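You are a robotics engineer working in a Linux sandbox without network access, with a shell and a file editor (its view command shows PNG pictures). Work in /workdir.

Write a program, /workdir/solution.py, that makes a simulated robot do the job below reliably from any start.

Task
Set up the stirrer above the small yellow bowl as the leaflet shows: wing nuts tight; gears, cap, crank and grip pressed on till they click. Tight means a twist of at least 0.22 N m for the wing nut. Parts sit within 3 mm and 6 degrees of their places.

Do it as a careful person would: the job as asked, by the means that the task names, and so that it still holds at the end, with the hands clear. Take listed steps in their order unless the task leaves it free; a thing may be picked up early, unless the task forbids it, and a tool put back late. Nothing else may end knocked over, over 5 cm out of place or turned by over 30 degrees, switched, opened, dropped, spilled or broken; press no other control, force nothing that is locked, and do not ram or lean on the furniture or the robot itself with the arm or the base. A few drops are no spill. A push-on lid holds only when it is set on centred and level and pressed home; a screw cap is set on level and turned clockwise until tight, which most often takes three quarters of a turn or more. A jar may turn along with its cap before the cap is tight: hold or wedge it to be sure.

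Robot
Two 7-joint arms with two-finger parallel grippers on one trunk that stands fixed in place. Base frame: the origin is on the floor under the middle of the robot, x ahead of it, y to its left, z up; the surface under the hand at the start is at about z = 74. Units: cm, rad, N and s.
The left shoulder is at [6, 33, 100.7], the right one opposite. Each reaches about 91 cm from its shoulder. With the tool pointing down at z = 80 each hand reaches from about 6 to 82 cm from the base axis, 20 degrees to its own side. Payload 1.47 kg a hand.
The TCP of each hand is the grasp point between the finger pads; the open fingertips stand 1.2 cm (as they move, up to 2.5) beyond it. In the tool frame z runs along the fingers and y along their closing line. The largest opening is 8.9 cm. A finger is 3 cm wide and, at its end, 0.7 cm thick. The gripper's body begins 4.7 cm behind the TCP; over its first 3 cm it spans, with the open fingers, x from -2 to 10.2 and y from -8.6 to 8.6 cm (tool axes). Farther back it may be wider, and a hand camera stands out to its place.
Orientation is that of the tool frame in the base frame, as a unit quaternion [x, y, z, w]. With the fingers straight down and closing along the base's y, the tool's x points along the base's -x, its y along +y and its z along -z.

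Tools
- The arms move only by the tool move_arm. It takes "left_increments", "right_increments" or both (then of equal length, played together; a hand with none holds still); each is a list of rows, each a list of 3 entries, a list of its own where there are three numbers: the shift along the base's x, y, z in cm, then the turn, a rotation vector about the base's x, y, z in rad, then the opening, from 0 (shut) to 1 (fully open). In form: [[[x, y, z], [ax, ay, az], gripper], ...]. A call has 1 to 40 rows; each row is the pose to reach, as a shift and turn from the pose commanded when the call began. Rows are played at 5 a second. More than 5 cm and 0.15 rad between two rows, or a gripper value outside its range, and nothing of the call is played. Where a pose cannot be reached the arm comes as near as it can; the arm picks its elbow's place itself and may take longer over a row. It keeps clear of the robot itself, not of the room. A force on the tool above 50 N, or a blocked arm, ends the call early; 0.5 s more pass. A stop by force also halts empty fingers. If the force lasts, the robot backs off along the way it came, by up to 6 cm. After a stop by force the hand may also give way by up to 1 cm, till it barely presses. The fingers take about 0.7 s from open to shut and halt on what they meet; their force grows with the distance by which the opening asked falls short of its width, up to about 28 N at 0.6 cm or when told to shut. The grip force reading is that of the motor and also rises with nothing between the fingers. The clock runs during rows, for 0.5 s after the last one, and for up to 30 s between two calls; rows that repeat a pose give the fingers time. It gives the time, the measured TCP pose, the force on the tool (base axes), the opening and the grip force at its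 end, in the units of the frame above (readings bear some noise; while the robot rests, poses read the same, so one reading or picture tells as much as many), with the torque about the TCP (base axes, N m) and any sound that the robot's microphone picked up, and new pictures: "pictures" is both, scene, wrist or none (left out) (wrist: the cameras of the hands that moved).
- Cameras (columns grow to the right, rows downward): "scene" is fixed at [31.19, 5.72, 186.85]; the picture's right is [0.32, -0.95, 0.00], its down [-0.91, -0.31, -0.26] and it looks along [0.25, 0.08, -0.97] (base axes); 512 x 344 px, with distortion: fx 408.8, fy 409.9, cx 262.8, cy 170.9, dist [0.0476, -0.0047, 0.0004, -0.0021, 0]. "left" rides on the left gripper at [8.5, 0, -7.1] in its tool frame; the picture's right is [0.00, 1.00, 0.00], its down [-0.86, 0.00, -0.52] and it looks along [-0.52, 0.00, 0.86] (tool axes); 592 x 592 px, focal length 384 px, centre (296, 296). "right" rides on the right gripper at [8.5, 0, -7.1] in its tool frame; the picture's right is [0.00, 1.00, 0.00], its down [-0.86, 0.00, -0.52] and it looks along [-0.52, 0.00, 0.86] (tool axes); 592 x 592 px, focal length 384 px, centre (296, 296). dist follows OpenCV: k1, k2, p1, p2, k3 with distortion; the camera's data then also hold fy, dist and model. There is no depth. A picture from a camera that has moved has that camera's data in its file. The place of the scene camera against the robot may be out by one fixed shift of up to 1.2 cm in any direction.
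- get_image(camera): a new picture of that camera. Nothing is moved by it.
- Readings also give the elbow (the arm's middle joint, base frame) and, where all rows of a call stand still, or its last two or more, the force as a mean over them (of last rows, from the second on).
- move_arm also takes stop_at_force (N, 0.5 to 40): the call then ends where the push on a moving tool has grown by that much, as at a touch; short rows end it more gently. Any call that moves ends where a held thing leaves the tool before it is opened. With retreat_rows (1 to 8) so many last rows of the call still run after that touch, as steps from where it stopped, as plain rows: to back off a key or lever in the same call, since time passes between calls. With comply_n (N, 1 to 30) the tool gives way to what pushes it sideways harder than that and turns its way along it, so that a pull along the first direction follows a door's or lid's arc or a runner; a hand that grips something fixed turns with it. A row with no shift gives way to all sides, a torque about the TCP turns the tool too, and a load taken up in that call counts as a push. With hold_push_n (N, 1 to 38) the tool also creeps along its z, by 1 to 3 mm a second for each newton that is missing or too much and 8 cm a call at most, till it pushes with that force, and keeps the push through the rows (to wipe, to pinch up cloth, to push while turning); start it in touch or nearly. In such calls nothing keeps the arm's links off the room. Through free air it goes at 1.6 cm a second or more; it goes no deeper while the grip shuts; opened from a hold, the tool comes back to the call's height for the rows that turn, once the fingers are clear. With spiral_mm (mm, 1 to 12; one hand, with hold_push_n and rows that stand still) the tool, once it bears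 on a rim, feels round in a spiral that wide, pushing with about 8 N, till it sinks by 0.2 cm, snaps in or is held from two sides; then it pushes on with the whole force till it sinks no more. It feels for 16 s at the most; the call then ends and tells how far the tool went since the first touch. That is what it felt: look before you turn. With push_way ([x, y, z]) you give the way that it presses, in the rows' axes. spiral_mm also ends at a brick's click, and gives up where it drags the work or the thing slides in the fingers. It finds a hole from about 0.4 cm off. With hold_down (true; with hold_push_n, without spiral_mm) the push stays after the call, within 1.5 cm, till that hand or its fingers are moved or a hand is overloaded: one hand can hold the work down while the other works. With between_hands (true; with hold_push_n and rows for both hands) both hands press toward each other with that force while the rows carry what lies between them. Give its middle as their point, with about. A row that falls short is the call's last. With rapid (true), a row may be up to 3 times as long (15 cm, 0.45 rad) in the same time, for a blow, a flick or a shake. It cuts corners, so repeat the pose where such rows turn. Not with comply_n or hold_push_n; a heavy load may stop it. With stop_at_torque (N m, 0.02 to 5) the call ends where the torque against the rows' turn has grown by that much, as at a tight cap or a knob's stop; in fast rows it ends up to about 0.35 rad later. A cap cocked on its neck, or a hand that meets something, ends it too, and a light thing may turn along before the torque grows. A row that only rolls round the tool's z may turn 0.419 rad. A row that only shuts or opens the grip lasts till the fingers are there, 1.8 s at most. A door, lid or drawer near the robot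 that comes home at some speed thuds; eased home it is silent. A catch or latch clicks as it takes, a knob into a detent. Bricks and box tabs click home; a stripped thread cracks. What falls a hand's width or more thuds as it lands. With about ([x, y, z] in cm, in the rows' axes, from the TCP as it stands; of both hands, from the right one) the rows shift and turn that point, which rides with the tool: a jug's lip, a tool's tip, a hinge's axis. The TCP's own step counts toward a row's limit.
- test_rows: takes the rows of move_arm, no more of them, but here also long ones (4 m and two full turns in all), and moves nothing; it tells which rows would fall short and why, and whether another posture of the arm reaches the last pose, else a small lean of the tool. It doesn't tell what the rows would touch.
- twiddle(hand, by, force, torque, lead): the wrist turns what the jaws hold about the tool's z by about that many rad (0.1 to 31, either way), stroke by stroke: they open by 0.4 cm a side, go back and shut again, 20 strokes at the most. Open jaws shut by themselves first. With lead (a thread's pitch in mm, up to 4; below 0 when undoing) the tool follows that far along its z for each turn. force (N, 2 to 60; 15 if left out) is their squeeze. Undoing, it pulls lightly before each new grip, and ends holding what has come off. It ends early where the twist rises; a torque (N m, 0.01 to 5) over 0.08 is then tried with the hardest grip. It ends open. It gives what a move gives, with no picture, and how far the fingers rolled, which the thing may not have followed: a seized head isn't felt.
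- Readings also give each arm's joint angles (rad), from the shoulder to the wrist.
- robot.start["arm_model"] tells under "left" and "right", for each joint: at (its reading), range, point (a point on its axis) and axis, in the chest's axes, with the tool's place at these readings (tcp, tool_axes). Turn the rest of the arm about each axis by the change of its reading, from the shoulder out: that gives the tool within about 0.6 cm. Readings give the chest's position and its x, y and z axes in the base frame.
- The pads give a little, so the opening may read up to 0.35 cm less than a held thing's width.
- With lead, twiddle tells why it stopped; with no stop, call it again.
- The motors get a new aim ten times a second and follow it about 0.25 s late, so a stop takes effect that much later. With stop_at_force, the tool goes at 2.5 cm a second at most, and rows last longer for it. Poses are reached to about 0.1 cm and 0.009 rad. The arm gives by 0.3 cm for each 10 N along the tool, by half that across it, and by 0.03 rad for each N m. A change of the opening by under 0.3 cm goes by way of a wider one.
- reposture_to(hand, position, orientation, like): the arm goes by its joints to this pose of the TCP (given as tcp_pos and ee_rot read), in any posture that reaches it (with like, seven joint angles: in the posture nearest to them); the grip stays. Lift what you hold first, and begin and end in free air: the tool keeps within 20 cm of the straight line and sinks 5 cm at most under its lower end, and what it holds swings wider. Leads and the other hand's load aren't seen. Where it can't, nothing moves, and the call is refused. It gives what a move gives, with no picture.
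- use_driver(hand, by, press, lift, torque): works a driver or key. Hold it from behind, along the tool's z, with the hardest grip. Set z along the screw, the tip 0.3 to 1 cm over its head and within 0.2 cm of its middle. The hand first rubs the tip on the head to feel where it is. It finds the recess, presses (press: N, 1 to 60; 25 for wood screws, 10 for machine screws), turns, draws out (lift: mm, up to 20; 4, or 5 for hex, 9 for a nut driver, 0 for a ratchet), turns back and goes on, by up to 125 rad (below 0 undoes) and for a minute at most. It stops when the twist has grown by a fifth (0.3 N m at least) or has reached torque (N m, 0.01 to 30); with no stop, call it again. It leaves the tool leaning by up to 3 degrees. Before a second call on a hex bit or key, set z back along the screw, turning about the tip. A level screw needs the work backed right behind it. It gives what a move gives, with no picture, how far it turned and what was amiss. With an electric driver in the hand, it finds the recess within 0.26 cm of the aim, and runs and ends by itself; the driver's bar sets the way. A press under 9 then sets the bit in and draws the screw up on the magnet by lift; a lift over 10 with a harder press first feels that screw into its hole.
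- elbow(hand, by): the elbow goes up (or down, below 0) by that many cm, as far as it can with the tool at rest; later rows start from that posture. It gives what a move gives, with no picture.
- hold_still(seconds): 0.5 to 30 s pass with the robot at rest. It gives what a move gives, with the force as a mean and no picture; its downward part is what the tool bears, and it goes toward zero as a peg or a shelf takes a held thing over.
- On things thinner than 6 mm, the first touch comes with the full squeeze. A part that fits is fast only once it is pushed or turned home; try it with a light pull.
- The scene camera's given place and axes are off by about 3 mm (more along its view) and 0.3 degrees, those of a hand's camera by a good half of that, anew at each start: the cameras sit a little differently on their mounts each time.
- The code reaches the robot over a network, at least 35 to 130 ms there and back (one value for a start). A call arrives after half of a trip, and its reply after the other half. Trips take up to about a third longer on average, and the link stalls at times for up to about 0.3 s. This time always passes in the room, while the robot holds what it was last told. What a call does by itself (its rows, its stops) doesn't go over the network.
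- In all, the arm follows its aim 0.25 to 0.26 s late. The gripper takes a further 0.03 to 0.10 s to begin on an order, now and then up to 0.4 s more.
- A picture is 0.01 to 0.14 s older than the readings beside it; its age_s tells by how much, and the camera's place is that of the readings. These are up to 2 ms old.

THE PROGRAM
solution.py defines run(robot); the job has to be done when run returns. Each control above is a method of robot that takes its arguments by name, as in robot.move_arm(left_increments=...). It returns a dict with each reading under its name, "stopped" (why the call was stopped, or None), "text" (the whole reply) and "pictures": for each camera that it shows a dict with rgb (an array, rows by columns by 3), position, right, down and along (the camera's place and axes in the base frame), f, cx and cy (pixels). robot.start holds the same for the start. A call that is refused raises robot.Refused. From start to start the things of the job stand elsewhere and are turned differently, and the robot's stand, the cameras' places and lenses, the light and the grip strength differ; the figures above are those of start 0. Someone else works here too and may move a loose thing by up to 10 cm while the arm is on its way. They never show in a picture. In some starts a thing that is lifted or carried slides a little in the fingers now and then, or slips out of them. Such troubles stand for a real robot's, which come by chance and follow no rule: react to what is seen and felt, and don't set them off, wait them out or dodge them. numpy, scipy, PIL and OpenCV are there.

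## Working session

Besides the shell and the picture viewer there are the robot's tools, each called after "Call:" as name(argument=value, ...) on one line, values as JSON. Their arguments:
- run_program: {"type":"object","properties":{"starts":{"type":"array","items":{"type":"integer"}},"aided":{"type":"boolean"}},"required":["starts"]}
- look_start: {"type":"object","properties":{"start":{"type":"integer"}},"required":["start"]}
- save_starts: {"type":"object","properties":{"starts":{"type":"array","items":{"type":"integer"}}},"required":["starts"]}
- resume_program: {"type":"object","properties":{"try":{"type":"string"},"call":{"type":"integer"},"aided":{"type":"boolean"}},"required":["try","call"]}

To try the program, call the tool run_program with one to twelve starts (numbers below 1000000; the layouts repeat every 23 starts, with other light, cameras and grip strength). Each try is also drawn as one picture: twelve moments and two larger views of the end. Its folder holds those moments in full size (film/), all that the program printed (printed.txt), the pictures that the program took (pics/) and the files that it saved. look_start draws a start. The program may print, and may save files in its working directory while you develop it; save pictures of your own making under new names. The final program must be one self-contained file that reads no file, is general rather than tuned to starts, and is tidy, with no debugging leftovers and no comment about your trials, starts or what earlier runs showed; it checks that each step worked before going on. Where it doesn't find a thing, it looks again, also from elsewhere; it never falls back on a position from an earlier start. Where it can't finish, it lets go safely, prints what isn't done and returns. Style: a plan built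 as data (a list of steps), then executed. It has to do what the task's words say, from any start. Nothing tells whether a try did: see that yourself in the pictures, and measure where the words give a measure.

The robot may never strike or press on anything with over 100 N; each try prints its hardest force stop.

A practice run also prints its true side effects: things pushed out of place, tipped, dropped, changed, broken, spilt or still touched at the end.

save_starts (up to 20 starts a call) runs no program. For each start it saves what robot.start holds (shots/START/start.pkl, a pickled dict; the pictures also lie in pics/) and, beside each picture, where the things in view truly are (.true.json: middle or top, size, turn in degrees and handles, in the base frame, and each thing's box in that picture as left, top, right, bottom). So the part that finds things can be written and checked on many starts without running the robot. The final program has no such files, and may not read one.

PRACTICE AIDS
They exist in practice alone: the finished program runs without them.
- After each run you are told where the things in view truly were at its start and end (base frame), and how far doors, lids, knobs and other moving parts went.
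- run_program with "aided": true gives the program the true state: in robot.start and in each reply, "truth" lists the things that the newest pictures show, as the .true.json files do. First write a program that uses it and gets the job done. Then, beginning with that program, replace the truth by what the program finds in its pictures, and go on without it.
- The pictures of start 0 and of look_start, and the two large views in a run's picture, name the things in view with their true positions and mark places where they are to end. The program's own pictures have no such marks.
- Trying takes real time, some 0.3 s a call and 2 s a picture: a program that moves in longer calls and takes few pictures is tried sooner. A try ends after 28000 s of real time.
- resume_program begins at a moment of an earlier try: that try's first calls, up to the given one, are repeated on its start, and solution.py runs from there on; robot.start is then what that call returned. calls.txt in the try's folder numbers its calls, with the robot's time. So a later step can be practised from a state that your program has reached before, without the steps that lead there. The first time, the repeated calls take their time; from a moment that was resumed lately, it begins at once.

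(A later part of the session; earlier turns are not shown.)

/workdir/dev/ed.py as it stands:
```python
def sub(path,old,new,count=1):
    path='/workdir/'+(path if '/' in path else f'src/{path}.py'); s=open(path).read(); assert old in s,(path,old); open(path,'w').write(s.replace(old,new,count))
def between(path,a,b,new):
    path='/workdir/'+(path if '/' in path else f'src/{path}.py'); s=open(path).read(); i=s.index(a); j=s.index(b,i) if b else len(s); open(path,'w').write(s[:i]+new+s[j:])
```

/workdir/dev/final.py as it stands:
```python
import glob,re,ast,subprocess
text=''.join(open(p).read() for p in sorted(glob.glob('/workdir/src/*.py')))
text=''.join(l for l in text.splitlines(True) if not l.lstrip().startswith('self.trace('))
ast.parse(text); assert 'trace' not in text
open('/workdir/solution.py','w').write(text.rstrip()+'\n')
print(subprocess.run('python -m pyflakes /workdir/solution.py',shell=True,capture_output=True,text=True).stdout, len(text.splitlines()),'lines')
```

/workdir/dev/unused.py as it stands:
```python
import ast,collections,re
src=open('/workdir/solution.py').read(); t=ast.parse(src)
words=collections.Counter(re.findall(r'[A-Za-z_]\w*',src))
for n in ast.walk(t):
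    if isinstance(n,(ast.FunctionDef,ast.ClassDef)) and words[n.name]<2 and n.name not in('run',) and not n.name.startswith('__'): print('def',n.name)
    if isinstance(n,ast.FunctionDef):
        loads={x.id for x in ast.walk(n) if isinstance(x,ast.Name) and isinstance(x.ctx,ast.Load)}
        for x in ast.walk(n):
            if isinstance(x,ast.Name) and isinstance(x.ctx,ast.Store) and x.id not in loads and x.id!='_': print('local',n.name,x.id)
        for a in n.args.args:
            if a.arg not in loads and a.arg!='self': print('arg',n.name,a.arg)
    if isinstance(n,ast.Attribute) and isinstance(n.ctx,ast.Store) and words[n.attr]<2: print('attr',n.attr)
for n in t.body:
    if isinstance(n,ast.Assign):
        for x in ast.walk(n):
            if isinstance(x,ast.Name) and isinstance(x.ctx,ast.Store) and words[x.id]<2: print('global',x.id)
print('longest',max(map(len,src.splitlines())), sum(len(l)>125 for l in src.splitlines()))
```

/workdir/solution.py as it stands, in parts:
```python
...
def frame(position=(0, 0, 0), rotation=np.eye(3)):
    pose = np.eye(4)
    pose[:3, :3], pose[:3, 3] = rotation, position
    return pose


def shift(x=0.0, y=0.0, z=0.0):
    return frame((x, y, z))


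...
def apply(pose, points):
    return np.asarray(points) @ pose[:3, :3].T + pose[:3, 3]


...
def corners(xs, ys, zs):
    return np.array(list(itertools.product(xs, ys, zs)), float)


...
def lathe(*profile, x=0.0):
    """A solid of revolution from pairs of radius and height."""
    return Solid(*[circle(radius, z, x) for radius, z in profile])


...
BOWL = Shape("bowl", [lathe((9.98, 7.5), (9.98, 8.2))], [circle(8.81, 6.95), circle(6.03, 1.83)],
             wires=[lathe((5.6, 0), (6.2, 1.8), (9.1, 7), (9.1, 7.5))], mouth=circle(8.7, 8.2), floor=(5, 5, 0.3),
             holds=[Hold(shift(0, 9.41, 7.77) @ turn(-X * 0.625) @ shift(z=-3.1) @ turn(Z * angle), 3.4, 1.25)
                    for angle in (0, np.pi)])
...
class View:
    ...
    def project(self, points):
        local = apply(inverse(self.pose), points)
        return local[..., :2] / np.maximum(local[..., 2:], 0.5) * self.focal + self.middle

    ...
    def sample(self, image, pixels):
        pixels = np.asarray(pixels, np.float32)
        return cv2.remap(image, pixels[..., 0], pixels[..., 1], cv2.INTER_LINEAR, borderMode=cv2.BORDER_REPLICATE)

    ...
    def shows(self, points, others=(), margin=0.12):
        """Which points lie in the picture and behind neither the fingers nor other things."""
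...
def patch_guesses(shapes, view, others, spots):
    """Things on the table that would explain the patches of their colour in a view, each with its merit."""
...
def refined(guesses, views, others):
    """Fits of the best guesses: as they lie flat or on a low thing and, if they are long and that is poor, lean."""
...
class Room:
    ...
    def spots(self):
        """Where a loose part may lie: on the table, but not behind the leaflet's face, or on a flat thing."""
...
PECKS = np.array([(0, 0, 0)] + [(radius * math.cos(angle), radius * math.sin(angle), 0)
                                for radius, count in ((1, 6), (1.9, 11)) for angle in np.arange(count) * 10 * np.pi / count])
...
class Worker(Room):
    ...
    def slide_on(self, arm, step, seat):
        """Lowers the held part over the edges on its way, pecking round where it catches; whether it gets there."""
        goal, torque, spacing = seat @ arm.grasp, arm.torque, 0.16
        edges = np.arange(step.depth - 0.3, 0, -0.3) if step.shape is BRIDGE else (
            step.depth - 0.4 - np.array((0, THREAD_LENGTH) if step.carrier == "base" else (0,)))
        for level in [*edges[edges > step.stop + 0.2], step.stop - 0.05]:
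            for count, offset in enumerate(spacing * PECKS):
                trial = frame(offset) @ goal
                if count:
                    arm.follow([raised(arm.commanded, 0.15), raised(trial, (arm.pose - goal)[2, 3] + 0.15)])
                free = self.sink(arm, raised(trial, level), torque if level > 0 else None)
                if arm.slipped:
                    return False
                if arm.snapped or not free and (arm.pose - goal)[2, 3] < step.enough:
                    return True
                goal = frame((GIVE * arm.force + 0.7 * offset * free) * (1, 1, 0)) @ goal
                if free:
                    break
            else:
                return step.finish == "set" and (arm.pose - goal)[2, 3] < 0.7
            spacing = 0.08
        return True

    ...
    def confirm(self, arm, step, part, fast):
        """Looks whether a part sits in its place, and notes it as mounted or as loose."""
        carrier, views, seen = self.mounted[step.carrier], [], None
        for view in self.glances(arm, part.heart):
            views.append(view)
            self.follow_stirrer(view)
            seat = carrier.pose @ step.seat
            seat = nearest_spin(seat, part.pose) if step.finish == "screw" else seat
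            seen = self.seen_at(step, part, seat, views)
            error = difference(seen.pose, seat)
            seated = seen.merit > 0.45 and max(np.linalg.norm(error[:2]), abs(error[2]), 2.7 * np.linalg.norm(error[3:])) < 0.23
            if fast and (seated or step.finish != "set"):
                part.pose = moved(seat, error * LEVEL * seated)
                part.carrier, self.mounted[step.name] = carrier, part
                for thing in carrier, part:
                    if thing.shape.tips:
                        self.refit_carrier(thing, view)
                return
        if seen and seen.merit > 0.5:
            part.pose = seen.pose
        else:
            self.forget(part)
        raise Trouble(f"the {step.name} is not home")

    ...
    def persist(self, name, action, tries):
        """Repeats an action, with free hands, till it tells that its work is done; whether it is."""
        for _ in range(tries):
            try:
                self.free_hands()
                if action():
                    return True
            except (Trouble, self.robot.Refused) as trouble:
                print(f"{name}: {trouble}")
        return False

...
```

```bash
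cd /workdir; cat src/40_arm.py src/50_room.py
```

```text
# ---------------------------------------------------------------- the arms

DOWN = frame(rotation=np.diag([-1.0, 1.0, -1.0]))
STILL = [np.zeros(6)]
PARKED = np.array([30, 60, TABLE + 34])     # the left hand's place of rest; the right one's is opposite


def pointing(yaw, pitch=0.0):
    """The tool down, pitched away from its camera, and turned; at yaw 0 the camera is on the -x side."""
    return turn(Z * yaw) @ turn(-Y * pitch) @ DOWN


class Trouble(Exception):
    """A step did not go as planned; it may be tried again."""


class Chain:
    """An arm's kinematics, for many postures at once."""

    def __init__(self, start, name):
        model = start["arm_model"][name]
        axes, origin = np.array(start["chest axes"]).T, np.array(start["chest position"])
        self.zero, self.limits = np.array(model["at"]), np.array(model["range"])
        self.points = np.array(model["point"]) @ axes.T + origin
        self.axes = np.array([unit(axes @ axis) for axis in model["axis"]])
        self.points[6] += self.axes[6] * (self.axes[6] @ (self.points[5] - self.points[6]))
        self.tool = frame(axes @ model["tcp"] + origin, axes @ np.array(model["tool_axes"]).T)
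        self.roll_sense = np.sign(self.axes[6] @ self.tool[:3, 2])
        self.cross = [np.cross(np.eye(3), axis) for axis in self.axes]
        self.side = np.sign(self.points[0, 1])

    def elbow_room(self, joint_points):
        """How much nearer the elbow and the wrist might come to the other arm as it rests, seen from above."""
        shoulder, hand = self.points[0, :2] * (1, -1), PARKED[:2] * (1, -self.side)
        points = joint_points[..., 3:, :2] - shoulder
        along = np.clip(points @ (hand - shoulder) / np.sum((hand - shoulder) ** 2), 0, 1)
        return np.linalg.norm(points - along[..., None] * (hand - shoulder), axis=-1).min(-1) - 21

    def skeletons(self, postures):
        """For each posture a line through the housings from the elbow to the wrist."""
        _, points, axes = self.forward(postures)
        elbow, wrist = points[:, 3], points[:, 5]
        return np.stack([elbow + 7 * axes[:, 3], elbow, wrist + 0.4 * (elbow - wrist), wrist - 7 * axes[:, 5],
                         wrist, points[:, 6]], 1)

    def forward(self, joints):
        """Tool poses, and the place and axis of each joint."""
        rotation, offset = np.tile(np.eye(3), (len(joints), 1, 1)), np.zeros((len(joints), 3))
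        points, axes = [], []
        for point, axis, cross, angle in zip(self.points, self.axes, self.cross, (joints - self.zero).T):
            points.append(rotation @ point + offset)
            axes.append(rotation @ axis)
            angle = angle[:, None, None]
            rotation = rotation @ (np.eye(3) + np.sin(angle) * cross + (1 - np.cos(angle)) * (cross @ cross))
            offset = points[-1] - rotation @ point
        poses = np.tile(np.eye(4), (len(joints), 1, 1))
        poses[:, :3, :3], poses[:, :3, 3] = rotation, offset
        return poses @ self.tool, np.stack(points, 1), np.stack(axes, 1)

    def solve(self, poses, near=None):
        """Joint angles for tool poses (elbow up, or near given angles), and which poses are in reach."""
        poses = np.reshape(poses, (-1, 4, 4))
        rest = np.tile([0, 0.1, 0, 1.9, 0, 1.3, 0], (len(poses), 1))
        wrist = poses[:, :3, 3] - 24.7 * poses[:, :3, 2] - self.points[0]
        rest[:, 0] = np.arctan2(wrist[:, 1], wrist[:, 0]) * self.axes[0, 2]
        if near is None:
            joints = rest.copy()
            left = np.swapaxes(self.forward(joints)[0][:, :3, :3], 1, 2) @ poses[:, :3, :3]
            joints[:, 6] = self.roll_sense * np.arctan2(left[:, 1, 0] - left[:, 0, 1], left[:, 0, 0] + left[:, 1, 1])
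        else:
            joints = np.array(np.broadcast_to(near, rest.shape))
        for count in range(32 if near is None else 16):
            now, points, axes = self.forward(joints)
            spin = Rotation.from_matrix(poses[:, :3, :3] @ np.swapaxes(now[:, :3, :3], 1, 2)).as_rotvec()
            miss = np.c_[(poses - now)[:, :3, 3] / 30, spin]
            columns = np.concatenate([np.cross(axes, now[:, None, :3, 3] - points) / 30, axes], 2)
            jacobian = np.swapaxes(columns, 1, 2)
            step = (rest - joints) * (0.1, 0, 0.4, 0, 0.15, 0, 0) * (near is None and count < 22)
            wanted = miss[..., None] - jacobian @ step[..., None]
            step += (columns @ np.linalg.solve(jacobian @ columns + 1e-3 * np.eye(6), wanted))[..., 0]
            joints += step / np.maximum(1, np.abs(step).max(1, keepdims=True) / 0.35)
            joints[:, :6] = np.clip(joints[:, :6], self.limits[:6, 0] + 0.1, self.limits[:6, 1] - 0.1)
            joints[:, [3, 5]] = np.maximum(joints[:, [3, 5]], (0.6, 0.25))
        if near is None:
            joints[:, 6] = wrap(joints[:, 6])
        within = (np.linalg.norm(miss, axis=1) < 2e-3) & (np.abs(joints[:, 6]) < self.limits[6, 1] - 0.12)
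        return joints, within & (self.elbow_room(points) > 3)


class Arm:
    """One arm with its hand and camera: its readings and its plain moves."""

    def __init__(self, robot, name):
        self.robot, self.name = robot, name
        self.chain = Chain(robot.start, name)
        self.camera_error, self.camera_offset, self.tint = np.eye(4), np.zeros(3), (0.2, -0.33)
        self.held, self.grasp, self.source = None, None, None
        self.shunned, self.snapped, self.bumped = [], False, False
        self.note(robot.start)
        self.opening = self.width
        self.camera_offset = View(robot.start["pictures"][name], self).tool[:3, 3] - self.pose[:3, 3]

    def note(self, reply):
        reading = {key[len(self.name) + 1:]: value for key, value in reply.items() if key.startswith(self.name)}
        self.pose = frame(reading["tcp_pos"], Rotation.from_quat(reading["ee_rot"]).as_matrix())
        self.commanded = self.pose
        self.joints, self.width = np.array(reading["joint angles"]), reading["gripper_width"]
        self.force = np.array(reading.get("mean force", reading["ft_force"]))
        self.torque = np.array(reading["wrist_torque"])
        self.stopped = reply["stopped"]
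        self.snapped |= any(sound in reply["text"].partition("heard:")[2] for sound in ("snap", "click"))
        if self.held:
            self.held.pose = self.pose @ inverse(self.grasp)

    def play(self, steps, opening=None, **options):
        """Plays rows, each a shift and a turn from the commanded pose, with one opening in cm or one for each."""
        openings = np.broadcast_to(self.opening if opening is None else opening, len(steps))
        self.opening, last = openings[-1], moved(self.commanded, steps[-1])
        rows = [[step[:3].tolist(), step[3:].tolist(), float(min(width / FULL_WIDTH, 1))]
                for step, width in zip(steps, openings)]
        self.note(self.robot.move_arm(**{self.name + "_increments": rows}, **options))
        miss = (last - self.pose)[:3, 3]
        if not self.stopped:    # the motors move in steps, so most of a small miss does not last
            self.commanded = frame(0.65 * miss * (np.abs(miss) < 0.2)) @ self.pose

    def follow(self, poses, opening=None, **options):
        self.play([difference(pose, self.commanded) for pose in poses], opening, **options)

    def glide(self, goal, pace=3.0, opening=None, rest=1, **options):
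        """Goes straight to a pose, by at most pace cm a row, easing in and out."""
        step = difference(goal, self.commanded)
        count = int(min(36, max(np.linalg.norm(step[:3]) / pace, np.linalg.norm(step[3:]) / 0.1))) + 1
        shares = np.arange(1, count + 1) / count
        shares -= 0.4 * np.sin(2 * np.pi * shares) / (2 * np.pi)
        self.play(np.outer(np.r_[shares, np.ones(rest)], step), opening, **options)

    def aim(self, goal, **options):
        """Goes to a pose and takes up what is left of the way."""
        self.glide(goal, **options)
        for _ in range(2):
            if not self.stopped and np.linalg.norm(difference(goal, self.pose) * (1, 1, 0.5, 12, 12, 12)) > 0.12:
                self.glide(goal)

    def set_width(self, width):
        self.play(STILL, width)

    def sweep(self, postures):
        """Takes the tool, at an even and moderate speed, along the path that it has in some postures."""
        poses = self.chain.forward(postures)[0]
        steps = np.array([difference(new, old) for old, new in zip(poses, poses[1:])]).reshape(-1, 2, 3)
        ends = np.r_[0, np.cumsum((np.linalg.norm(steps, axis=2) / (4.2, 0.125)).max(1) + 1e-6)]
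        calls = int(ends[-1] / 36) + 1
        rows = np.arange(int(ends[-1] / calls) + 3)
        shares = np.cumsum(np.minimum(np.minimum(rows + 1, len(rows) - rows), 3))
        for call in range(calls):
            along = (call + shares / shares[-1]) * ends[-1] / calls
            poses = self.chain.forward(np.array([np.interp(along, ends, angles) for angles in postures.T]).T)[0]
            self.follow(poses)
            self.check_way()
            if not self.is_at(poses[-1]):
                return

    def swing(self, goal, joints):
        """Goes to a pose by the joints, or else along the tool's path on that way."""
        orientation = Rotation.from_matrix(goal[:3, :3]).as_quat()
        try:
            self.note(self.robot.reposture_to(hand=self.name, position=goal[:3, 3].tolist(),
                                              orientation=orientation.tolist(), like=joints.tolist()))
        except self.robot.Refused:
            self.sweep(np.linspace(self.joints, joints, 30))
        self.check_way()

    def is_at(self, goal):
        return alike(goal, self.pose, 1.2)

    @property
    def slipped(self):
        return bool(self.held) and (self.width < 0.25 or "left the tool" in (self.stopped or ""))

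    def check_way(self):
        """Raises Trouble if the last move was stopped or the load is gone."""
        if self.slipped:
            raise Trouble(f"the {self.held.shape.name} slipped out")
        if self.stopped:
            self.bumped = True
            raise Trouble(f"the {self.name} arm was stopped: {self.stopped}")

    def picture(self):
        return View(self.robot.get_image(camera=self.name)["pictures"][self.name], self)


# ---------------------------------------------------------------- the room

def hand_solids(width):
    return finger_solids(round(width, 1)) + HAND_BODY


class Obstacles:
    """The table and the surfaces of some things."""

    def __init__(self, things):
        self.cloud = np.vstack([np.zeros((0, 3))] + [thing.cloud for thing in things])

    def gap(self, pose, solids, limit=3.0):
        """How far some solids at a pose stay off, up to a limit."""
        points = np.vstack([solid.points for solid in solids])
        local = apply(inverse(pose), self.cloud)
        local = local[((local > points.min(0) - limit) & (local < points.max(0) + limit)).all(1)]
        least = min(limit, apply(pose, points)[:, 2].min() - TABLE)
        for solid in solids:
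            near = local[((local - solid.centre) ** 2).sum(1) < (solid.radius + least) ** 2]
            least = solid.distance(near).min(initial=least)
        return least

    def link_gap(self, skeleton):
        """How far the forearm and the wrist stay off."""
        least = skeleton[:, 2].min() - TABLE
        for a, b in zip(skeleton, skeleton[1:]):
            near = self.cloud[self.cloud[:, 2] > min(a[2], b[2]) - 12] - a
            along = np.clip(near @ (b - a) / ((b - a) @ (b - a)), 0, 1)
            least = np.linalg.norm(near - np.outer(along, b - a), axis=1).min(initial=least)
        return least - 6.0


class Leg:
    """A stretch of an arm's way, and how far the arm, its hand and its load stay off along it."""

    def __init__(self, arm, postures, obstacles):
        poses, points, _ = arm.chain.forward(postures)
        gaps = [min(obstacles.gap(pose, hand_solids(arm.width)), obstacles.link_gap(skeleton), room)
                for pose, skeleton, room in zip(poses, arm.chain.skeletons(postures), arm.chain.elbow_room(points))]
        if arm.held:
            solids = arm.held.shape.solids + arm.held.shape.wires
            gaps = np.minimum(gaps, [obstacles.gap(pose @ inverse(arm.grasp), solids) for pose in poses])
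        self.postures, self.end = postures, poses[-1]
        self.gap, self.loss = min(gaps), min(gaps[0], 2.5) - min(gaps)


NARROW = 1.8            # the gap below which the hand feels its way
TABLE_GRID = corners(np.arange(14, 116, 0.5), np.arange(-90, 120, 0.5), (TABLE,)).reshape(204, 420, 3)


def raised(pose, height):
    return shift(z=height) @ pose


class Room:
    """The two arms, what is known of the things on the table, and the ways between them."""

    def __init__(self, robot):
        self.robot = robot
        self.left, self.right = self.arms = [Arm(robot, name) for name in ("left", "right")]
        self.things, self.base, self.leaflet = [], None, None
        self.wood_votes, self.borders = np.zeros(TABLE_GRID.shape[:2]), None
        self.feet = [Thing(POST, shift(*arm.chain.points[0][:2], TABLE)) for arm in self.arms]
        self.active, self.phantoms = self.right, []

    def obstacles(self, *without):
        held = [arm.held for arm in self.arms]
        return Obstacles(thing for thing in self.things + self.feet if thing not in without and thing not in held)

    def clearance(self, arm, goal, width, *without):
        """How far the empty hand, at some width, stays off on the straight way to a pose."""
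        obstacles, step = self.obstacles(*without), difference(goal, arm.pose)
        return min(obstacles.gap(moved(arm.pose, share * step), hand_solids(width)) for share in np.linspace(0, 1, 5))

    def rise(self, arm, height, *without):
        """Takes the empty hand up and opens it; where there is little room, it feels its way up as it is."""
        goal = raised(arm.pose, height)
        if self.clearance(arm, goal, FULL_WIDTH, *without) > 0.8:
            arm.glide(goal, opening=FULL_WIDTH)
        elif height:
            arm.glide(goal, stop_at_force=6)

    def climb(self, arm, pose, joints, level, obstacles):
        """The Leg from a pose straight up to a level, slanted toward the shoulder or backward if need be."""
        height, legs = level - pose[2, 3], []
        inward, backward = unit((arm.chain.points[0] - pose[:3, 3]) * (1, 1, 0)), -pose[:3, 2] * (1, 1, 0)
        slants = [*np.outer((0, 0.4, 0.8, 1.2), inward), 0.7 * backward, 2 * backward] if height >= 1 else []
        for slant in slants:
            poses = [frame(rise * (Z + slant)) @ pose for rise in np.linspace(0, height, int(height / 1.5) + 2)]
            postures, within = arm.chain.solve(poses, near=joints)
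            if within[-1]:
                legs.append(Leg(arm, postures, obstacles))
                if legs[-1].loss < 0.5:
                    break
        return min(legs, key=lambda leg: leg.loss) if legs else Leg(arm, joints[None], obstacles)

    def way_to(self, arm, goal, joints):
        """The Legs up from here, across, and up from a goal, at the lowest level that leaves room."""
        obstacles, ways = self.obstacles(), []
        for level in min(arm.pose[2, 3], goal[2, 3]) + np.arange(0, 40, 4):
            up = self.climb(arm, arm.pose, arm.joints, level, obstacles)
            down = self.climb(arm, goal, joints, level, obstacles)
            first, last = up.postures[-1], down.postures[-1]
            across = Leg(arm, np.linspace(first, last, int(np.abs(last - first) @ ((20,) * 6 + (6,))) + 2), obstacles)
            ways.append((max(up.loss - 0.5, down.loss - 0.5, 2.8 - across.gap), up, across, down))
            if ways[-1][0] <= 0:
                break
        return min(ways, key=lambda way: way[0])[1:]

    def travel(self, arm, goal, joints, slim=3.0):
        """Takes the hand to a pose, over whatever stands in the way; if empty, it closes to a slim width where need be."""
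        self.use(arm)
        up, across, down = self.way_to(arm, goal, joints)
        self.trace(f"way {up.gap:.1f} {across.gap:.1f} {down.gap:.1f}" * bool(min(up.gap, across.gap, down.gap) < NARROW))
        if not arm.held and down.gap < NARROW and arm.width > slim + 0.5 and self.clearance(arm, arm.pose, slim) > 0.5:
            arm.set_width(slim)
            up, across, down = self.way_to(arm, goal, joints)
        if up.gap < -0.2 and up.loss > 0.7 or across.gap < 1 or down.gap < 0:
            raise Trouble("there is no clear way")
        self.traverse(arm, up, up.end)
        if arm.held:
            arm.sweep(across.postures)
        if not (arm.held and arm.is_at(down.end)):
            arm.swing(down.end, down.postures[-1])
        self.traverse(arm, down, goal)
        if not arm.is_at(goal):
            raise Trouble(f"the {arm.name} arm falls short")
        if not arm.held and arm.width < FULL_WIDTH - 0.5:
            self.rise(arm, 0)

    @staticmethod
    def traverse(arm, leg, goal):
        """Goes straight along a Leg to a pose at one of its ends; feels its way if it is narrow, or after a bump."""
        if len(leg.postures) > 1:
            arm.glide(goal, **({"stop_at_force": 7} if leg.gap < NARROW or arm.bumped else {}))
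            arm.check_way()

    def use(self, arm):
        """Makes room for an arm by parking the other."""
        previous, self.active = self.active, arm
        if previous is not arm:
            self.active = previous
            self.park(previous)
            self.active = arm

    def park(self, arm):
        pose = frame(PARKED * (1, arm.chain.side, 1)) @ pointing(np.pi + 0.8 * arm.chain.side)
        self.travel(arm, pose, arm.chain.solve(pose)[0][0])

    def look(self, arm, target, distance, yaw=None, pitch=-0.4, floor=TABLE):
        """A picture of a point from about that far, if the arm can take one."""
        options = list(itertools.product(np.arange(12) * np.pi / 6, (-0.5, -0.3, -0.1, 0.1), (0, 4, 8)))
        poses = [frame(target) @ pointing(y, p) @ frame(-MOUNT[:3, 3] - MOUNT[:3, 2] * (distance + more))
                 for y, p, more in options]
        postures, within = arm.chain.solve(poses)
        costs = [(0.3 * abs(joints[6] - arm.joints[6]) if yaw is None else abs(wrap(y - yaw)))
                 + 3 * abs(p - pitch) + 0.05 * more for (y, p, more), joints in zip(options, postures)]
        obstacles = self.obstacles()
        for k in np.argsort(costs):
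            if within[k] and poses[k][2, 3] >= floor and Leg(arm, postures[[k]], obstacles).gap > 2.9:
                self.travel(arm, poses[k], postures[k])
                return arm.picture()
        return None

    def nearest_arm(self, point):
        return min(self.arms, key=lambda arm: np.linalg.norm(arm.chain.points[0] - point))

    def learn_tints(self, views):
        """Takes each camera's colour cast from the bare wood on both sides of the base."""
        wood = self.base.pose[:3, 3] + corners(np.arange(-14, 8), np.r_[-42:-17, 18:43], (0,))
        for arm in {view.arm for view in views}:
            arm.tint = np.median(np.vstack([view.sample(view.tones, view.project(wood)[None])[0, view.shows(wood, self.things), :2]
                                            for view in views if view.arm is arm]), 0)

    def chart_table(self, views):
        """Adds what some views show of the table's wood, and outlines the table anew."""
        for view in views:
            votes = np.pad((2.0 * view.colours["wood"] - view.unblocked)[2:-2, 2:-2], 2)
            self.wood_votes += view.sample(votes, view.project(TABLE_GRID))
        wood = cv2.morphologyEx((self.wood_votes > 0).astype(np.uint8), cv2.MORPH_OPEN, np.ones((5, 5), np.uint8))
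        _, labels = cv2.connectedComponents(wood, connectivity=4)
        near = np.bincount(labels[np.linalg.norm(TABLE_GRID - self.base.pose[:3, 3], axis=-1) < 28])
        table = np.isin(labels, np.flatnonzero(near > 0.2 * near[1:].max())) & (labels > 0)
        self.borders = ConvexHull(TABLE_GRID[table][:, :2]).equations

    def spots(self):
        """Where a loose part may lie: on the table, but not behind the leaflet's face, or on a flat thing."""
        spots = TABLE_GRID.reshape(-1, 3)
        ahead, aside, _ = apply(inverse(self.leaflet.pose), spots).T
        spots = [spots[(inset(spots, self.borders) > 0.3) & ((ahead < 0) | (np.abs(aside) > 21))]]
        for thing in self.things:
            if thing.shape.floor:
                length, width, height = thing.shape.floor
                spots.append(apply(thing.pose, corners(np.arange(-length, length, 0.5), np.arange(-width, width, 0.5), (height,))))
        spots = np.vstack(spots)
        for phantom in self.phantoms:
            spots = spots[np.linalg.norm((spots - phantom)[:, :2], axis=1) > 2.5]
        return spots

    def find_base(self):
        """Looks for the stirrer's base from high up, at one part of the table after another; returns the view of it."""
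        for x, y in (55, 20), (55, -15), (55, 50), (70, 20):
            view = self.look(self.left if y > 0 else self.right, (x, y, TABLE), 48, 0.5, -0.3, TABLE + 30)
            self.base = view and find_large(BASE, [view], (x, y), (25, 25))
            self.trace(f"base {edge_match([self.base], [view]):.2f}")
            if view and edge_match([self.base], [view]) > 0.25:
                return view
        raise Trouble("the base is not in sight")

    def survey(self):
        """Looks over the table, and finds the things on it and the cameras' errors."""
        for arm in self.arms:
            arm.glide(raised(arm.pose, TABLE + 36 - arm.pose[2, 3]), rest=0)
        self.things = []
        views, self.things = [self.find_base()], [self.base]
        middle = self.base.pose[:3, 3]
        for x, y, yaw, pitch in SURVEY:
            arm = self.left if y > 0 else self.right
            views.append(self.look(arm, middle + (x, y, 0), 40, yaw, pitch, TABLE + 30))
        views = [view for view in views if view]
        fit([], views, (), (16, 12, 8, 5, 3, 2), arms=self.arms)
        fit([self.base], views, (), (8, 5, 4, 3, 2, 2))
        if self.base.pose[1, 0] < 0:
            self.base.pose = self.base.pose @ turn(Z * np.pi)
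        for shape, offset, span, yaws in LARGE:
            self.things.append(find_large(shape, views, middle[:2] + offset, span, self.things, yaws))
        self.leaflet = self.things[1]
        self.learn_tints(views)
        self.chart_table(views)
        wanted = [shape for shape in LOOSE for _ in range(shape.count)]
        self.things += find_small(wanted, views, self.things, self.spots())
        fit(self.things, views, self.things, (4, 3, 2, 2), arms=self.arms)
        self.trace("survey", views)
        return True

    def two_looks(self, spot):
        """Pictures of a spot from two sides."""
        for arm in self.active, self.nearest_arm(spot):
            first = np.linalg.norm(arm.chain.points[0] - spot) < 80 and self.look(arm, spot, 32, floor=TABLE + 20)
            if first:
                second = self.look(arm, spot, 32, yaw_of(arm.pose @ DOWN) + 1.6, floor=TABLE + 20)
                return [first, second] if second else [first]
        return []

    def find_near(self, shape, spot):
        """Looks for a thing round a spot; returns it, or None."""
        views = self.two_looks(np.r_[spot[:2], TABLE])
        self.trace("search", views)
        if not views:
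            return None
        self.chart_table(views)
        if shape.colour:
            return next(iter(find_small([shape], views, self.things, self.spots())), None)
        thing = find_large(shape, views, spot[:2], (16, 16), self.things)
        thing.merit = match(thing, views, self.things)
        return thing if thing.merit > 0.3 else None

    def search(self, shape, spots):
        """Looks for a missing thing round one spot after another, till it is sure of it."""
        best = None
        for spot in spots:
            thing = self.find_near(shape, spot)
            if thing and (not best or thing.merit > best.merit):
                best = thing
            if best and best.merit > SURE:
                break
        self.things += [best] if best else []
        return best

    def search_table(self, shape):
        side = -1 if shape in (BOWL, WHITE, RED) else 1
        self.search(shape, [self.base.pose[:3, 3] + (x, side * y, 0) for x, y in SEARCH])


SEARCH = ((-10, -25), (15, -25), (15, -50), (-10, -50), (-16, 0), (14, 4), (15, 30), (-10, 30), (5, 52))
SURVEY = ((-12, 2, QUARTER, -0.3), (12, 10, np.pi, -0.5), (14, 38, np.pi, -0.5), (-10, 36, -QUARTER, -0.3),
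          (-14, -44, -QUARTER, -0.3), (12, -44, np.pi, -0.5), (12, -18, np.pi, -0.5), (-14, -18, QUARTER, -0.3))
LARGE = ((LEAFLET, (18, 0), (14, 14), np.arange(-0.2, 0.21, 0.02)), (BOWL, (-8, 30), (25, 30), None),
         (BRIDGE, (0, 0), (35, 25), None), (RACK, (5, 30), (16, 16), None), (STRIP, (0, -32), (16, 16), None))
```

```bash
cd /workdir; sed -n 128,150p src/20_shapes.py; echo ...; sed -n 488,519p src/30_sight.py; echo ...; cat src/60_grasps.py
```

```text
BASE = Shape("base", [slab(-14.92, 14.92, 7.43, 0.75, 0, PLATE_TOP)]
             + [pin(PLATE_TOP, ROD_TOP, x) for x in (-ROD_SPREAD, ROD_SPREAD)],
             [circle(6.85, 1.8), circle(5.98, 1.8)], period=np.pi, tips=tips(ROD_TOP, -ROD_SPREAD, ROD_SPREAD),
             floor=(14.9, 7.4, PLATE_TOP))
RACK = Shape("rack", [box((-8.2, 8.2), (-2.8, 2.8), zs) for zs in ((11.3, 12.5), (0, 0.5))]
             + [box(xs, (-2.8, 2.8), (0.5, 11.3)) for xs in ((-8.2, -7.2), (7.2, 8.2))],
             [circle(1.73, 12.5, x) for x in (-3.7, 3.7)], period=np.pi)
STRIP = Shape("peg strip", [box((-11, 11), (-2.4, 2.4), (0, 0.8))], period=np.pi,
              wires=[lathe((0.33, 0.8), (0.33, 2.2), x=x) for x in (8, 2.04, -3.48)] + [lathe((0.46, 0.8), (0.46, 2.55), x=-8.28)],
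              floor=(11, 2.4, 0.8))
LEAFLET = Shape("leaflet", [box((0, 19), (-21, 21), (0, 0.4)),
                            Solid(corners((0, 0.5), (-21, 21), (0.5,)), corners((15, 15.5), (-21, 21), (26.6,)))],
                period=2 * np.pi)
BOWL = Shape("bowl", [lathe((9.98, 7.5), (9.98, 8.2))], [circle(8.81, 6.95), circle(6.03, 1.83)],
             wires=[lathe((5.6, 0), (6.2, 1.8), (9.1, 7), (9.1, 7.5))], mouth=circle(8.7, 8.2), floor=(5, 5, 0.3),
             holds=[Hold(shift(0, 9.41, 7.77) @ turn(-X * 0.625) @ shift(z=-3.1) @ turn(Z * angle), 3.4, 1.25)
                    for angle in (0, np.pi)])
BOWL.cloud = np.vstack([circle(radius, z) for radius, z in (
    (2, 0.3), (4, 0.3), (5.6, 0), (6.1, 1.8), (6.8, 3.1), (7.5, 4.4), (8.2, 5.7), (8.9, 7), (8.9, 8.2), (10, 7.5), (10, 8.2))])
BRIDGE = Shape("bridge", [slab(-14.47, 14.47, 2.58, 0.57, 0, 1.2)],
               [circle(radius, 1.2, side * x) for radius, x in ((1.67, BEATER_SPREAD), (0.48, ROD_SPREAD))
                for side in (1, -1)], period=np.pi, floor=(14.4, 2.5, 1.2),
               holds=[holds(0.2, 1.2, 5.16, x, cost=0.1 * abs(x) + LAST_RESORT * (abs(x) > 3))[0]
...
                missing.remove(thing.shape)
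                found.append(thing)
    return found, missing


def find_small(wanted, views, others, spots):
    """Finds as many things of each shape as the wanted list names, as far as the views show them on some spots."""
    candidates = []
    for colour in {shape.colour for shape in wanted}:
        shapes = [shape for shape in LOOSE if shape.colour == colour]
        candidates += refined([guess for view in views for guess in patch_guesses(shapes, view, others, spots)], views, others)
    sure, missing = chosen([thing for thing in candidates if among(spots, thing.heart, 0.3)], wanted, others, SURE)
    for shape in set(missing):
        candidates += refined(edge_guesses(shape, views, others + sure, spots), views, others)
    candidates = [thing for thing in candidates if among(spots, thing.heart, 0.8)]
    for _ in range(2):
        found = chosen(candidates, wanted, others, 0.3)[0]
        for thing in found:
            rest = others + [other for other in found if other is not thing]
            lifted = draped(thing, rest)
            if lifted:
                best = max(judged(thing, views, rest), judged(lifted, views, rest, DRAPED), key=lambda seen: seen.merit)
                thing.pose, thing.merit = best.pose, best.merit
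    return found


def overlap(one, other):
    """Whether the middle of either thing lies within the other."""
    return any(solid.distance(apply(inverse(a.pose), b.heart)) < 0.4
               for a, b in ((one, other), (other, one)) for solid in a.shape.solids + a.shape.wires)


...
# ---------------------------------------------------------------- choosing grasps

TILTS = [0.0] + [side * tilt for tilt in (0.2, 0.4, 0.6, 0.8, 1.0, 1.25, 1.5, 1.8, 2.05, 2.3, 2.7) for side in (1, -1)] + [np.pi]
STYLES = [(tilt, 0.0) for tilt in TILTS]        # the tilts of the fingers, each with how far they stay back
ODD_STYLES = ([(tilt, 0.0) for tilt in np.arange(-2.7, 2.71, 0.06)],
              *([(tilt, back) for tilt in TILTS] for back in (0.4, 0.8, 1.2)))
HOVER = 9.0


def spins(period):
    return [turn(Z * angle) for angle in np.arange(0, 2 * np.pi - 0.01, period or np.pi / 12)]


def steepness(pose):
    """The angle between the fingers and the plumb line."""
    return math.acos(np.clip(-pose[2, 2], -1, 1))


def levelled(thing):
    """The pose of a thing; if it is round and lies, rolled so that its y is level."""
    axis = thing.pose[:3, 2]
    if thing.shape.period or abs(axis[2]) > 0.99:
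        return thing.pose
    across = unit(np.cross(Z, axis))
    return frame(thing.pose[:3, 3], np.array([np.cross(across, axis), across, axis]).T)


def grasp_on(hold, tilt):
    """The tool's pose, in a thing's frame, at which the pads' lowest corner meets the hold's low end."""
    rise = 1.5 * (abs(math.cos(tilt)) + abs(math.sin(tilt)))
    return hold.pose @ shift(z=rise) @ pointing(0, tilt) @ shift(z=1.5 - tip_reach(hold.width))


def off_table(pose, width):
    """A tool pose, lifted in the plane of the pads as far as the fingertips need."""
    fingers = finger_solids(round(width, 1)) + finger_solids(round(min(width + 1.4, FULL_WIDTH), 1))
    lowest = min(apply(pose, solid.points)[:, 2].min() for solid in fingers)
    upward = Z - pose[2, 1] * pose[:3, 1]
    return frame(upward / upward[2] * max(TABLE + 0.2 - lowest, 0)) @ pose


def bite(hold, grasp):
    """How long a piece of the hold lies between the pads."""
    line = apply(inverse(grasp) @ hold.pose, np.outer(np.linspace(0, hold.length, 40), Z))
    depth = tip_reach(hold.width) - line[:, 2]
    return hold.length * np.mean((np.abs(line[:, 0]) < 1.5) & (depth > -0.01) & (depth < 4))


@dataclass
class Reach:
    """One way for a hand to come to a thing or to a place."""

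    cost: float
    pose: np.ndarray
    hover: np.ndarray
    joints: np.ndarray
    opening: float
    spin: np.ndarray        # the move that shows no change in the thing and that this way takes for granted


def awkwardness(arm, pose):
    """The cost of a tool pose: for leaning, for reaching across, and for being like one that failed."""
    across = max(-pose[1, 3] * arm.chain.side - 15, 0)
    failures = sum(alike(pose, failed, 4) for failed in arm.shunned)
    return steepness(pose) ** 2 + 3 * pose[2, 1] ** 2 + 0.002 * across ** 2 + 0.7 * failures


def openings_for(width):
    """The openings with which the fingers may pass a thing's width, the best first."""
    return [min(width + spare, FULL_WIDTH) for spare in (2.0, 1.4, 0.8)]


def best_reach(arm, options, openings, around, everything):
    """The best Reach among options of (spin, poses from the innermost to the hover), or None."""
    body = np.vstack([solid.points for solid in HAND_BODY])
    options = [(spin, poses) for spin, poses in options if np.linalg.norm(poses[0][:3, 3] - arm.chain.points[0]) < 92
               and apply(poses[0], body)[:, 2].min() > TABLE]
    if not options:
        return None
    inner, within = arm.chain.solve([poses[0] for _, poses in options])
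    options, inner = list(itertools.compress(options, within)), inner[within]
    if not options:
        return None
    outer, within = arm.chain.solve([poses[-1] for _, poses in options], near=inner)
    within &= np.maximum(np.abs(inner[:, 6]), np.abs(outer[:, 6])) < 2.75
    costs = ([awkwardness(arm, poses[0]) for _, poses in options] + 0.04 * np.abs(outer - arm.joints).max(1)
             + 0.03 * np.abs(outer[:, 6]) + 0.1 * inner[:, 4] ** 2
             + np.maximum(1 - np.minimum(inner[:, 3], outer[:, 3]), 0))
    best = None
    for k in sorted(np.flatnonzero(within), key=lambda k: costs[k]):
        if best and best.cost <= costs[k]:
            break
        spin, poses = options[k]
        if min(map(everything.link_gap, arm.chain.skeletons(np.array([inner[k], outer[k]])))) < 1:
            continue
        path = poses + [raised(poses[-1], height) for height in (2.5, 5, 8) if steepness(poses[-1]) > 0.3]
        for opening in openings:
            if everything.gap(poses[0], hand_solids(opening), 0.1) < 0.08:
                continue
            gap = min(around.gap(raised(pose, 0.8), hand_solids(opening), 1.0) for pose in path)
            cost = costs[k] + 1.5 * (1 - gap) ** 2 + 0.15 * (openings[0] - opening) ** 2
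            if gap > 0.15 and (not best or cost < best.cost):
                best = Reach(cost, poses[0], poses[-1], outer[k], opening, spin)
            if gap > 0.9:
                break
    return best


@dataclass
class Place:
    """Where a thing is to go, and how it gets there from above."""

    pose: np.ndarray
    period: float           # the turns about its z that are as good; 0 for any
    depth: float = 0.0      # how far it sinks after its first possible touch
    drop: float = 0.0       # how far above its seat it may be let go
    tilt: float = 3.0       # the greatest angle of the fingers to its z
    steady: bool = True     # whether it stays as it is let go


@dataclass
class Pick:
    """One way for an arm to take a thing."""

    arm: Arm
    hold: Hold
    grasp: np.ndarray       # the tool's pose in the thing's frame
    reach: Reach

    @property
    def cost(self):
        return self.reach.cost + self.hold.cost


def pick_at(arm, thing, hold, tilt, short, around):
    """The best Pick by one arm at one hold and tilt, with the fingers so far short of their full depth; or None."""
    pose, moves, options = levelled(thing), spins(thing.shape.period), []
    if thing.shape.flip is not None:
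        moves += [thing.shape.flip @ spin for spin in moves]
    for spin in moves:
        tool = pose @ spin @ grasp_on(hold, tilt) @ shift(z=-short)
        if steepness(tool) < 1.15 and abs(tool[2, 1]) < 0.56 + 0.25 * abs(hold.pose[2, 1]):
            tool = off_table(tool, hold.width)
            if bite(hold, inverse(pose @ spin) @ tool) > min(0.6 * hold.length, 1.2):
                options.append((spin, [tool @ shift(z=-back) for back in (0, 2, 5, HOVER)]))
    everything = Obstacles([thing])
    if options and everything.gap(options[0][1][0], finger_solids(round(hold.width + 0.5, 1)), 0.1) < -0.1:
        return None
    everything.cloud = np.vstack([everything.cloud, around.cloud])
    reach = best_reach(arm, options, openings_for(hold.width), around, everything)
    return reach and Pick(arm, hold, inverse(pose @ reach.spin) @ reach.pose, reach)


def picks(arms, thing, around, most_tilt=np.pi, most_cost=np.inf, styles=STYLES):
    """The ways to take a thing, the straightest first."""
    for (tilt, short), hold, arm in itertools.product(styles, thing.shape.holds, arms):
        pick = abs(tilt) <= most_tilt and hold.cost < most_cost and pick_at(arm, thing, hold, tilt, short, around)
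        if pick:
            yield pick


def reach_place(arm, place, width, grasp, around):
    heights = np.linspace(place.drop, place.depth + 4.5, 4)
    tools = [(spin, place.pose @ spin @ grasp) for spin in spins(place.period)]
    options = [(spin, [raised(tool, height) for height in heights]) for spin, tool in tools if steepness(tool) < 1.65]
    return best_reach(arm, options, openings_for(width), around, around)


def best_pick(candidates, place, around, good=0.0):
    """The Pick that brings a thing to a place at the least cost, or at a good one, with that cost."""
    least, best = np.inf, None
    for pick in candidates:
        lean = steepness(place.pose @ pick.grasp) ** 2 if place.pose[2, 2] > 0.99 else 0.0
        if least < lean + 0.3 or least < good:
            break
        put = pick.cost + lean < least and reach_place(pick.arm, place, pick.hold.width, pick.grasp, around)
        if put and pick.cost + put.cost < least:
            least, best = pick.cost + put.cost, pick
    return least, best


def slides(thing, around, borders):
    """Level shifts that bring a thing more into the open without its meeting anything, the best first."""
    solids, cloud, found = thing.shape.solids + thing.shape.wires, thing.cloud, []
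    trees = [cKDTree(around.cloud[around.cloud[:, 2] > level + 0.4] * (1, 1, 0.3)) for level in (cloud[:, 2].min(), TABLE)]
    for yaw in np.arange(16) * np.pi / 8:
        steps = np.outer(np.arange(15), turn(Z * yaw)[:3, 0])
        gaps = np.array([around.gap(frame(step + 0.4 * Z) @ thing.pose, solids, 0.1) for step in steps])
        free = np.cumprod(gaps > gaps[0] - 0.1) * [inset(cloud + step, borders).min() > 4 for step in steps]
        rooms = [sum(min(tree.query((cloud + step) * (1, 1, 0.3))[0].min(), 5) for tree in trees) for step in steps]
        found += [(0.1 * k - rooms[k], steps[k]) for k in (3, 5, 7, 10, 14) if free[k] and rooms[k] > min(rooms[0] + 0.8, 9)]
    return [step for _, step in sorted(found, key=lambda slide: slide[0])]


def reach_behind(arm, thing, step, around):
    """The best Reach from which the fingertips push a thing along a level step, or None."""
    way, cloud, options = unit(step), thing.cloud, []
    fingertips = np.vstack([solid.points for solid in finger_solids(0.0)[:2]])
    for quarters, pitch in itertools.product(range(4), (0, 0.4, -0.4, 0.8, -0.8, 1.1, -1.1)):
        tool = pointing(math.atan2(way[1], way[0]) + quarters * QUARTER, pitch)
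        tool = frame(cloud.mean(0) - apply(tool, fingertips).mean(0)) @ tool
        points = apply(tool, fingertips)
        tool = frame(way * ((cloud @ way).min() - (points @ way).max() - 0.6)
                     + Z * (cloud[:, 2].min() - points[:, 2].min() + 0.3)) @ tool
        path = [frame(share * step - 0.5 * Z) @ tool for share in (0.25, 0.5, 0.75, 1)]
        options.append((np.eye(4), [tool, *path, tool @ shift(z=-4), tool @ shift(z=-HOVER)]))
    everything = Obstacles([thing])
    everything.cloud = np.vstack([everything.cloud, around.cloud])
    return best_reach(arm, options, (0.0,), around, everything)


def reach_high_side(arm, gear, lean, around):
    """A Reach from which the shut fingertips press on a leaning gear, as near its highest point as they can; or None."""
    for aside in 0, 0.4, -0.4, 0.8, -0.8, 1.2, -1.2:
        spot = gear.pose @ turn(Z * (math.atan2(gear.pose[2, 1], gear.pose[2, 0]) + aside)) @ shift(2.65, 0, 1.2)
        tools = [spot @ turn(Y * roll) @ shift(x=-1.4 * roll) @ pointing(side * QUARTER, pitch)
                 @ shift(-1.5 * np.sign(pitch), 0, -tip_reach(0))
                 for roll, side, pitch in itertools.product((0, 0.5), (1, -1), TILTS[:9])]
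        within = arm.chain.solve([inverse(lean) @ tool @ shift(z=-6) for tool in tools])[1]
        options = [(np.eye(4), [tool @ shift(z=-back) for back in (0, 2, 4, 6)]) for tool in itertools.compress(tools, within)]
        reach = best_reach(arm, options, (0.0,), around, around)
        if reach:
            return reach
    return None
```

```bash
cd /workdir; cp -r src src_old11; cat > /tmp/e.py <<'EOF'
from ed import sub
sub('70_work','''        goal, torque, spacing = seat @ arm.grasp, arm.torque, 0.16
''','''        goal, torque = seat @ arm.grasp, arm.torque
''')
sub('70_work','''            for count, offset in enumerate(spacing * PECKS):
                trial = frame(offset) @ goal
''','''            for count, peck in enumerate(PECKS):
                guided = step.shape is not BOWL and (arm.pose - goal)[2, 3] < step.depth - 0.45
                offset = peck * (0.08 if guided else 0.16)
                trial = frame(offset) @ goal
''')
sub('70_work','''            spacing = 0.08
''','')
sub('70_work','''            except (Trouble, self.robot.Refused) as trouble:
''','''            except (Trouble, self.robot.Refused, ValueError, cv2.error) as trouble:
''')
sub('70_work','''            seated = seen.merit > 0.45 and max(np.linalg.norm(error[:2]), abs(error[2]), 2.7 * np.linalg.norm(error[3:])) < 0.23
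''','''            worst = max(np.linalg.norm(error[:2]), abs(error[2]), 2.7 * np.linalg.norm(error[3:]))
            seated = seen.merit > 0.45 and worst < 0.23
''')
sub('20_shapes','''              wires=[lathe((0.33, 0.8), (0.33, 2.2), x=x) for x in (8, 2.04, -3.48)] + [lathe((0.46, 0.8), (0.46, 2.55), x=-8.28)],
              floor=(11, 2.4, 0.8))''','''              wires=[lathe((0.33, 0.8), (0.33, 2.2), x=x) for x in (8, 2.04, -3.48)]
              + [lathe((0.46, 0.8), (0.46, 2.55), x=-8.28)], floor=(11, 2.4, 0.8))''')
sub('20_shapes','''    (2, 0.3), (4, 0.3), (5.6, 0), (6.1, 1.8), (6.8, 3.1), (7.5, 4.4), (8.2, 5.7), (8.9, 7), (8.9, 8.2), (10, 7.5), (10, 8.2))])''',
'''    (2, 0.3), (4, 0.3), (5.6, 0), (6.1, 1.8), (6.8, 3.1), (7.5, 4.4), (8.2, 5.7), (8.9, 7), (8.9, 8.2),
    (10, 7.5), (10, 8.2))])''')
sub('30_sight','''        candidates += refined([guess for view in views for guess in patch_guesses(shapes, view, others, spots)], views, others)
''','''        guesses = [guess for view in views for guess in patch_guesses(shapes, view, others, spots)]
        candidates += refined(guesses, views, others)
''')
sub('50_room','''            arm.tint = np.median(np.vstack([view.sample(view.tones, view.project(wood)[None])[0, view.shows(wood, self.things), :2]
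                                            for view in views if view.arm is arm]), 0)
''','''            tints = [view.sample(view.tones, view.project(wood)[None])[0, view.shows(wood, self.things), :2]
                     for view in views if view.arm is arm]
            arm.tint = np.median(np.vstack(tints), 0)
''')
sub('50_room','''                spots.append(apply(thing.pose, corners(np.arange(-length, length, 0.5), np.arange(-width, width, 0.5), (height,))))
''','''                floor = corners(np.arange(-length, length, 0.5), np.arange(-width, width, 0.5), (height,))
                spots.append(apply(thing.pose, floor))
''')
sub('60_grasps','''TILTS = [0.0] + [side * tilt for tilt in (0.2, 0.4, 0.6, 0.8, 1.0, 1.25, 1.5, 1.8, 2.05, 2.3, 2.7) for side in (1, -1)] + [np.pi]
''','''TILTS = [0.0, *np.outer((0.2, 0.4, 0.6, 0.8, 1.0, 1.25, 1.5, 1.8, 2.05, 2.3, 2.7), (1, -1)).ravel(), np.pi]
''')
sub('60_grasps','''        options = [(np.eye(4), [tool @ shift(z=-back) for back in (0, 2, 4, 6)]) for tool in itertools.compress(tools, within)]
''','''        options = [(np.eye(4), [tool @ shift(z=-back) for back in (0, 2, 4, 6)])
                   for tool in itertools.compress(tools, within)]
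''')
EOF
PYTHONPATH=dev python /tmp/e.py && python dev/final.py && python dev/unused.py; diff solution.py dev/solution_033.py; awk '{print length}' solution.py | sort -n | tail -3; cp solution.py dev/solution_036.py
```

```text
 2416 lines
local edge_guesses row
local edge_guesses row
longest 125 0
288,289c288,289
<               wires=[lathe((0.33, 0.8), (0.33, 2.2), x=x) for x in (8, 2.04, -3.48)]
<               + [lathe((0.46, 0.8), (0.46, 2.55), x=-8.28)], floor=(11, 2.4, 0.8))
---
>               wires=[lathe((0.33, 0.8), (0.33, 2.2), x=x) for x in (8, 2.04, -3.48)] + [lathe((0.46, 0.8), (0.46, 2.55), x=-8.28)],
>               floor=(11, 2.4, 0.8))
298,299c298
<     (2, 0.3), (4, 0.3), (5.6, 0), (6.1, 1.8), (6.8, 3.1), (7.5, 4.4), (8.2, 5.7), (8.9, 7), (8.9, 8.2),
<     (10, 7.5), (10, 8.2))])
---
>     (2, 0.3), (4, 0.3), (5.6, 0), (6.1, 1.8), (6.8, 3.1), (7.5, 4.4), (8.2, 5.7), (8.9, 7), (8.9, 8.2), (10, 7.5), (10, 8.2))])
865,866c864
<         guesses = [guess for view in views for guess in patch_guesses(shapes, view, others, spots)]
<         candidates += refined(guesses, views, others)
---
>         candidates += refined([guess for view in views for guess in patch_guesses(shapes, view, others, spots)], views, others)
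1250,1252c1248,1249
<             tints = [view.sample(view.tones, view.project(wood)[None])[0, view.shows(wood, self.things), :2]
<                      for view in views if view.arm is arm]
<             arm.tint = np.median(np.vstack(tints), 0)
---
>             arm.tint = np.median(np.vstack([view.sample(view.tones, view.project(wood)[None])[0, view.shows(wood, self.things), :2]
>                                             for view in views if view.arm is arm]), 0)
1273,1274c1270
<                 floor = corners(np.arange(-length, length, 0.5), np.arange(-width, width, 0.5), (height,))
<                 spots.append(apply(thing.pose, floor))
---
>                 spots.append(apply(thing.pose, corners(np.arange(-length, length, 0.5), np.arange(-width, width, 0.5), (height,))))
1361c1357
< TILTS = [0.0, *np.outer((0.2, 0.4, 0.6, 0.8, 1.0, 1.25, 1.5, 1.8, 2.05, 2.3, 2.7), (1, -1)).ravel(), np.pi]
---
> TILTS = [0.0] + [side * tilt for tilt in (0.2, 0.4, 0.6, 0.8, 1.0, 1.25, 1.5, 1.8, 2.05, 2.3, 2.7) for side in (1, -1)] + [np.pi]
1578,1579c1574
<         options = [(np.eye(4), [tool @ shift(z=-back) for back in (0, 2, 4, 6)])
<                    for tool in itertools.compress(tools, within)]
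---
>         options = [(np.eye(4), [tool @ shift(z=-back) for back in (0, 2, 4, 6)]) for tool in itertools.compress(tools, within)]
2041c2036
<         goal, torque = seat @ arm.grasp, arm.torque
---
>         goal, torque, spacing = seat @ arm.grasp, arm.torque, 0.16
2045,2047c2040
<             for count, peck in enumerate(PECKS):
<                 guided = step.shape is not BOWL and (arm.pose - goal)[2, 3] < step.depth - 0.45
<                 offset = peck * (0.08 if guided else 0.16)
---
>             for count, offset in enumerate(spacing * PECKS):
2060a2054
>             spacing = 0.08
2193,2194c2187
<             worst = max(np.linalg.norm(error[:2]), abs(error[2]), 2.7 * np.linalg.norm(error[3:]))
<             seated = seen.merit > 0.45 and worst < 0.23
---
>             seated = seen.merit > 0.45 and max(np.linalg.norm(error[:2]), abs(error[2]), 2.7 * np.linalg.norm(error[3:])) < 0.23
2264c2257
<             except (Trouble, self.robot.Refused, ValueError, cv2.error) as trouble:
---
>             except (Trouble, self.robot.Refused) as trouble:
125
125
125
```

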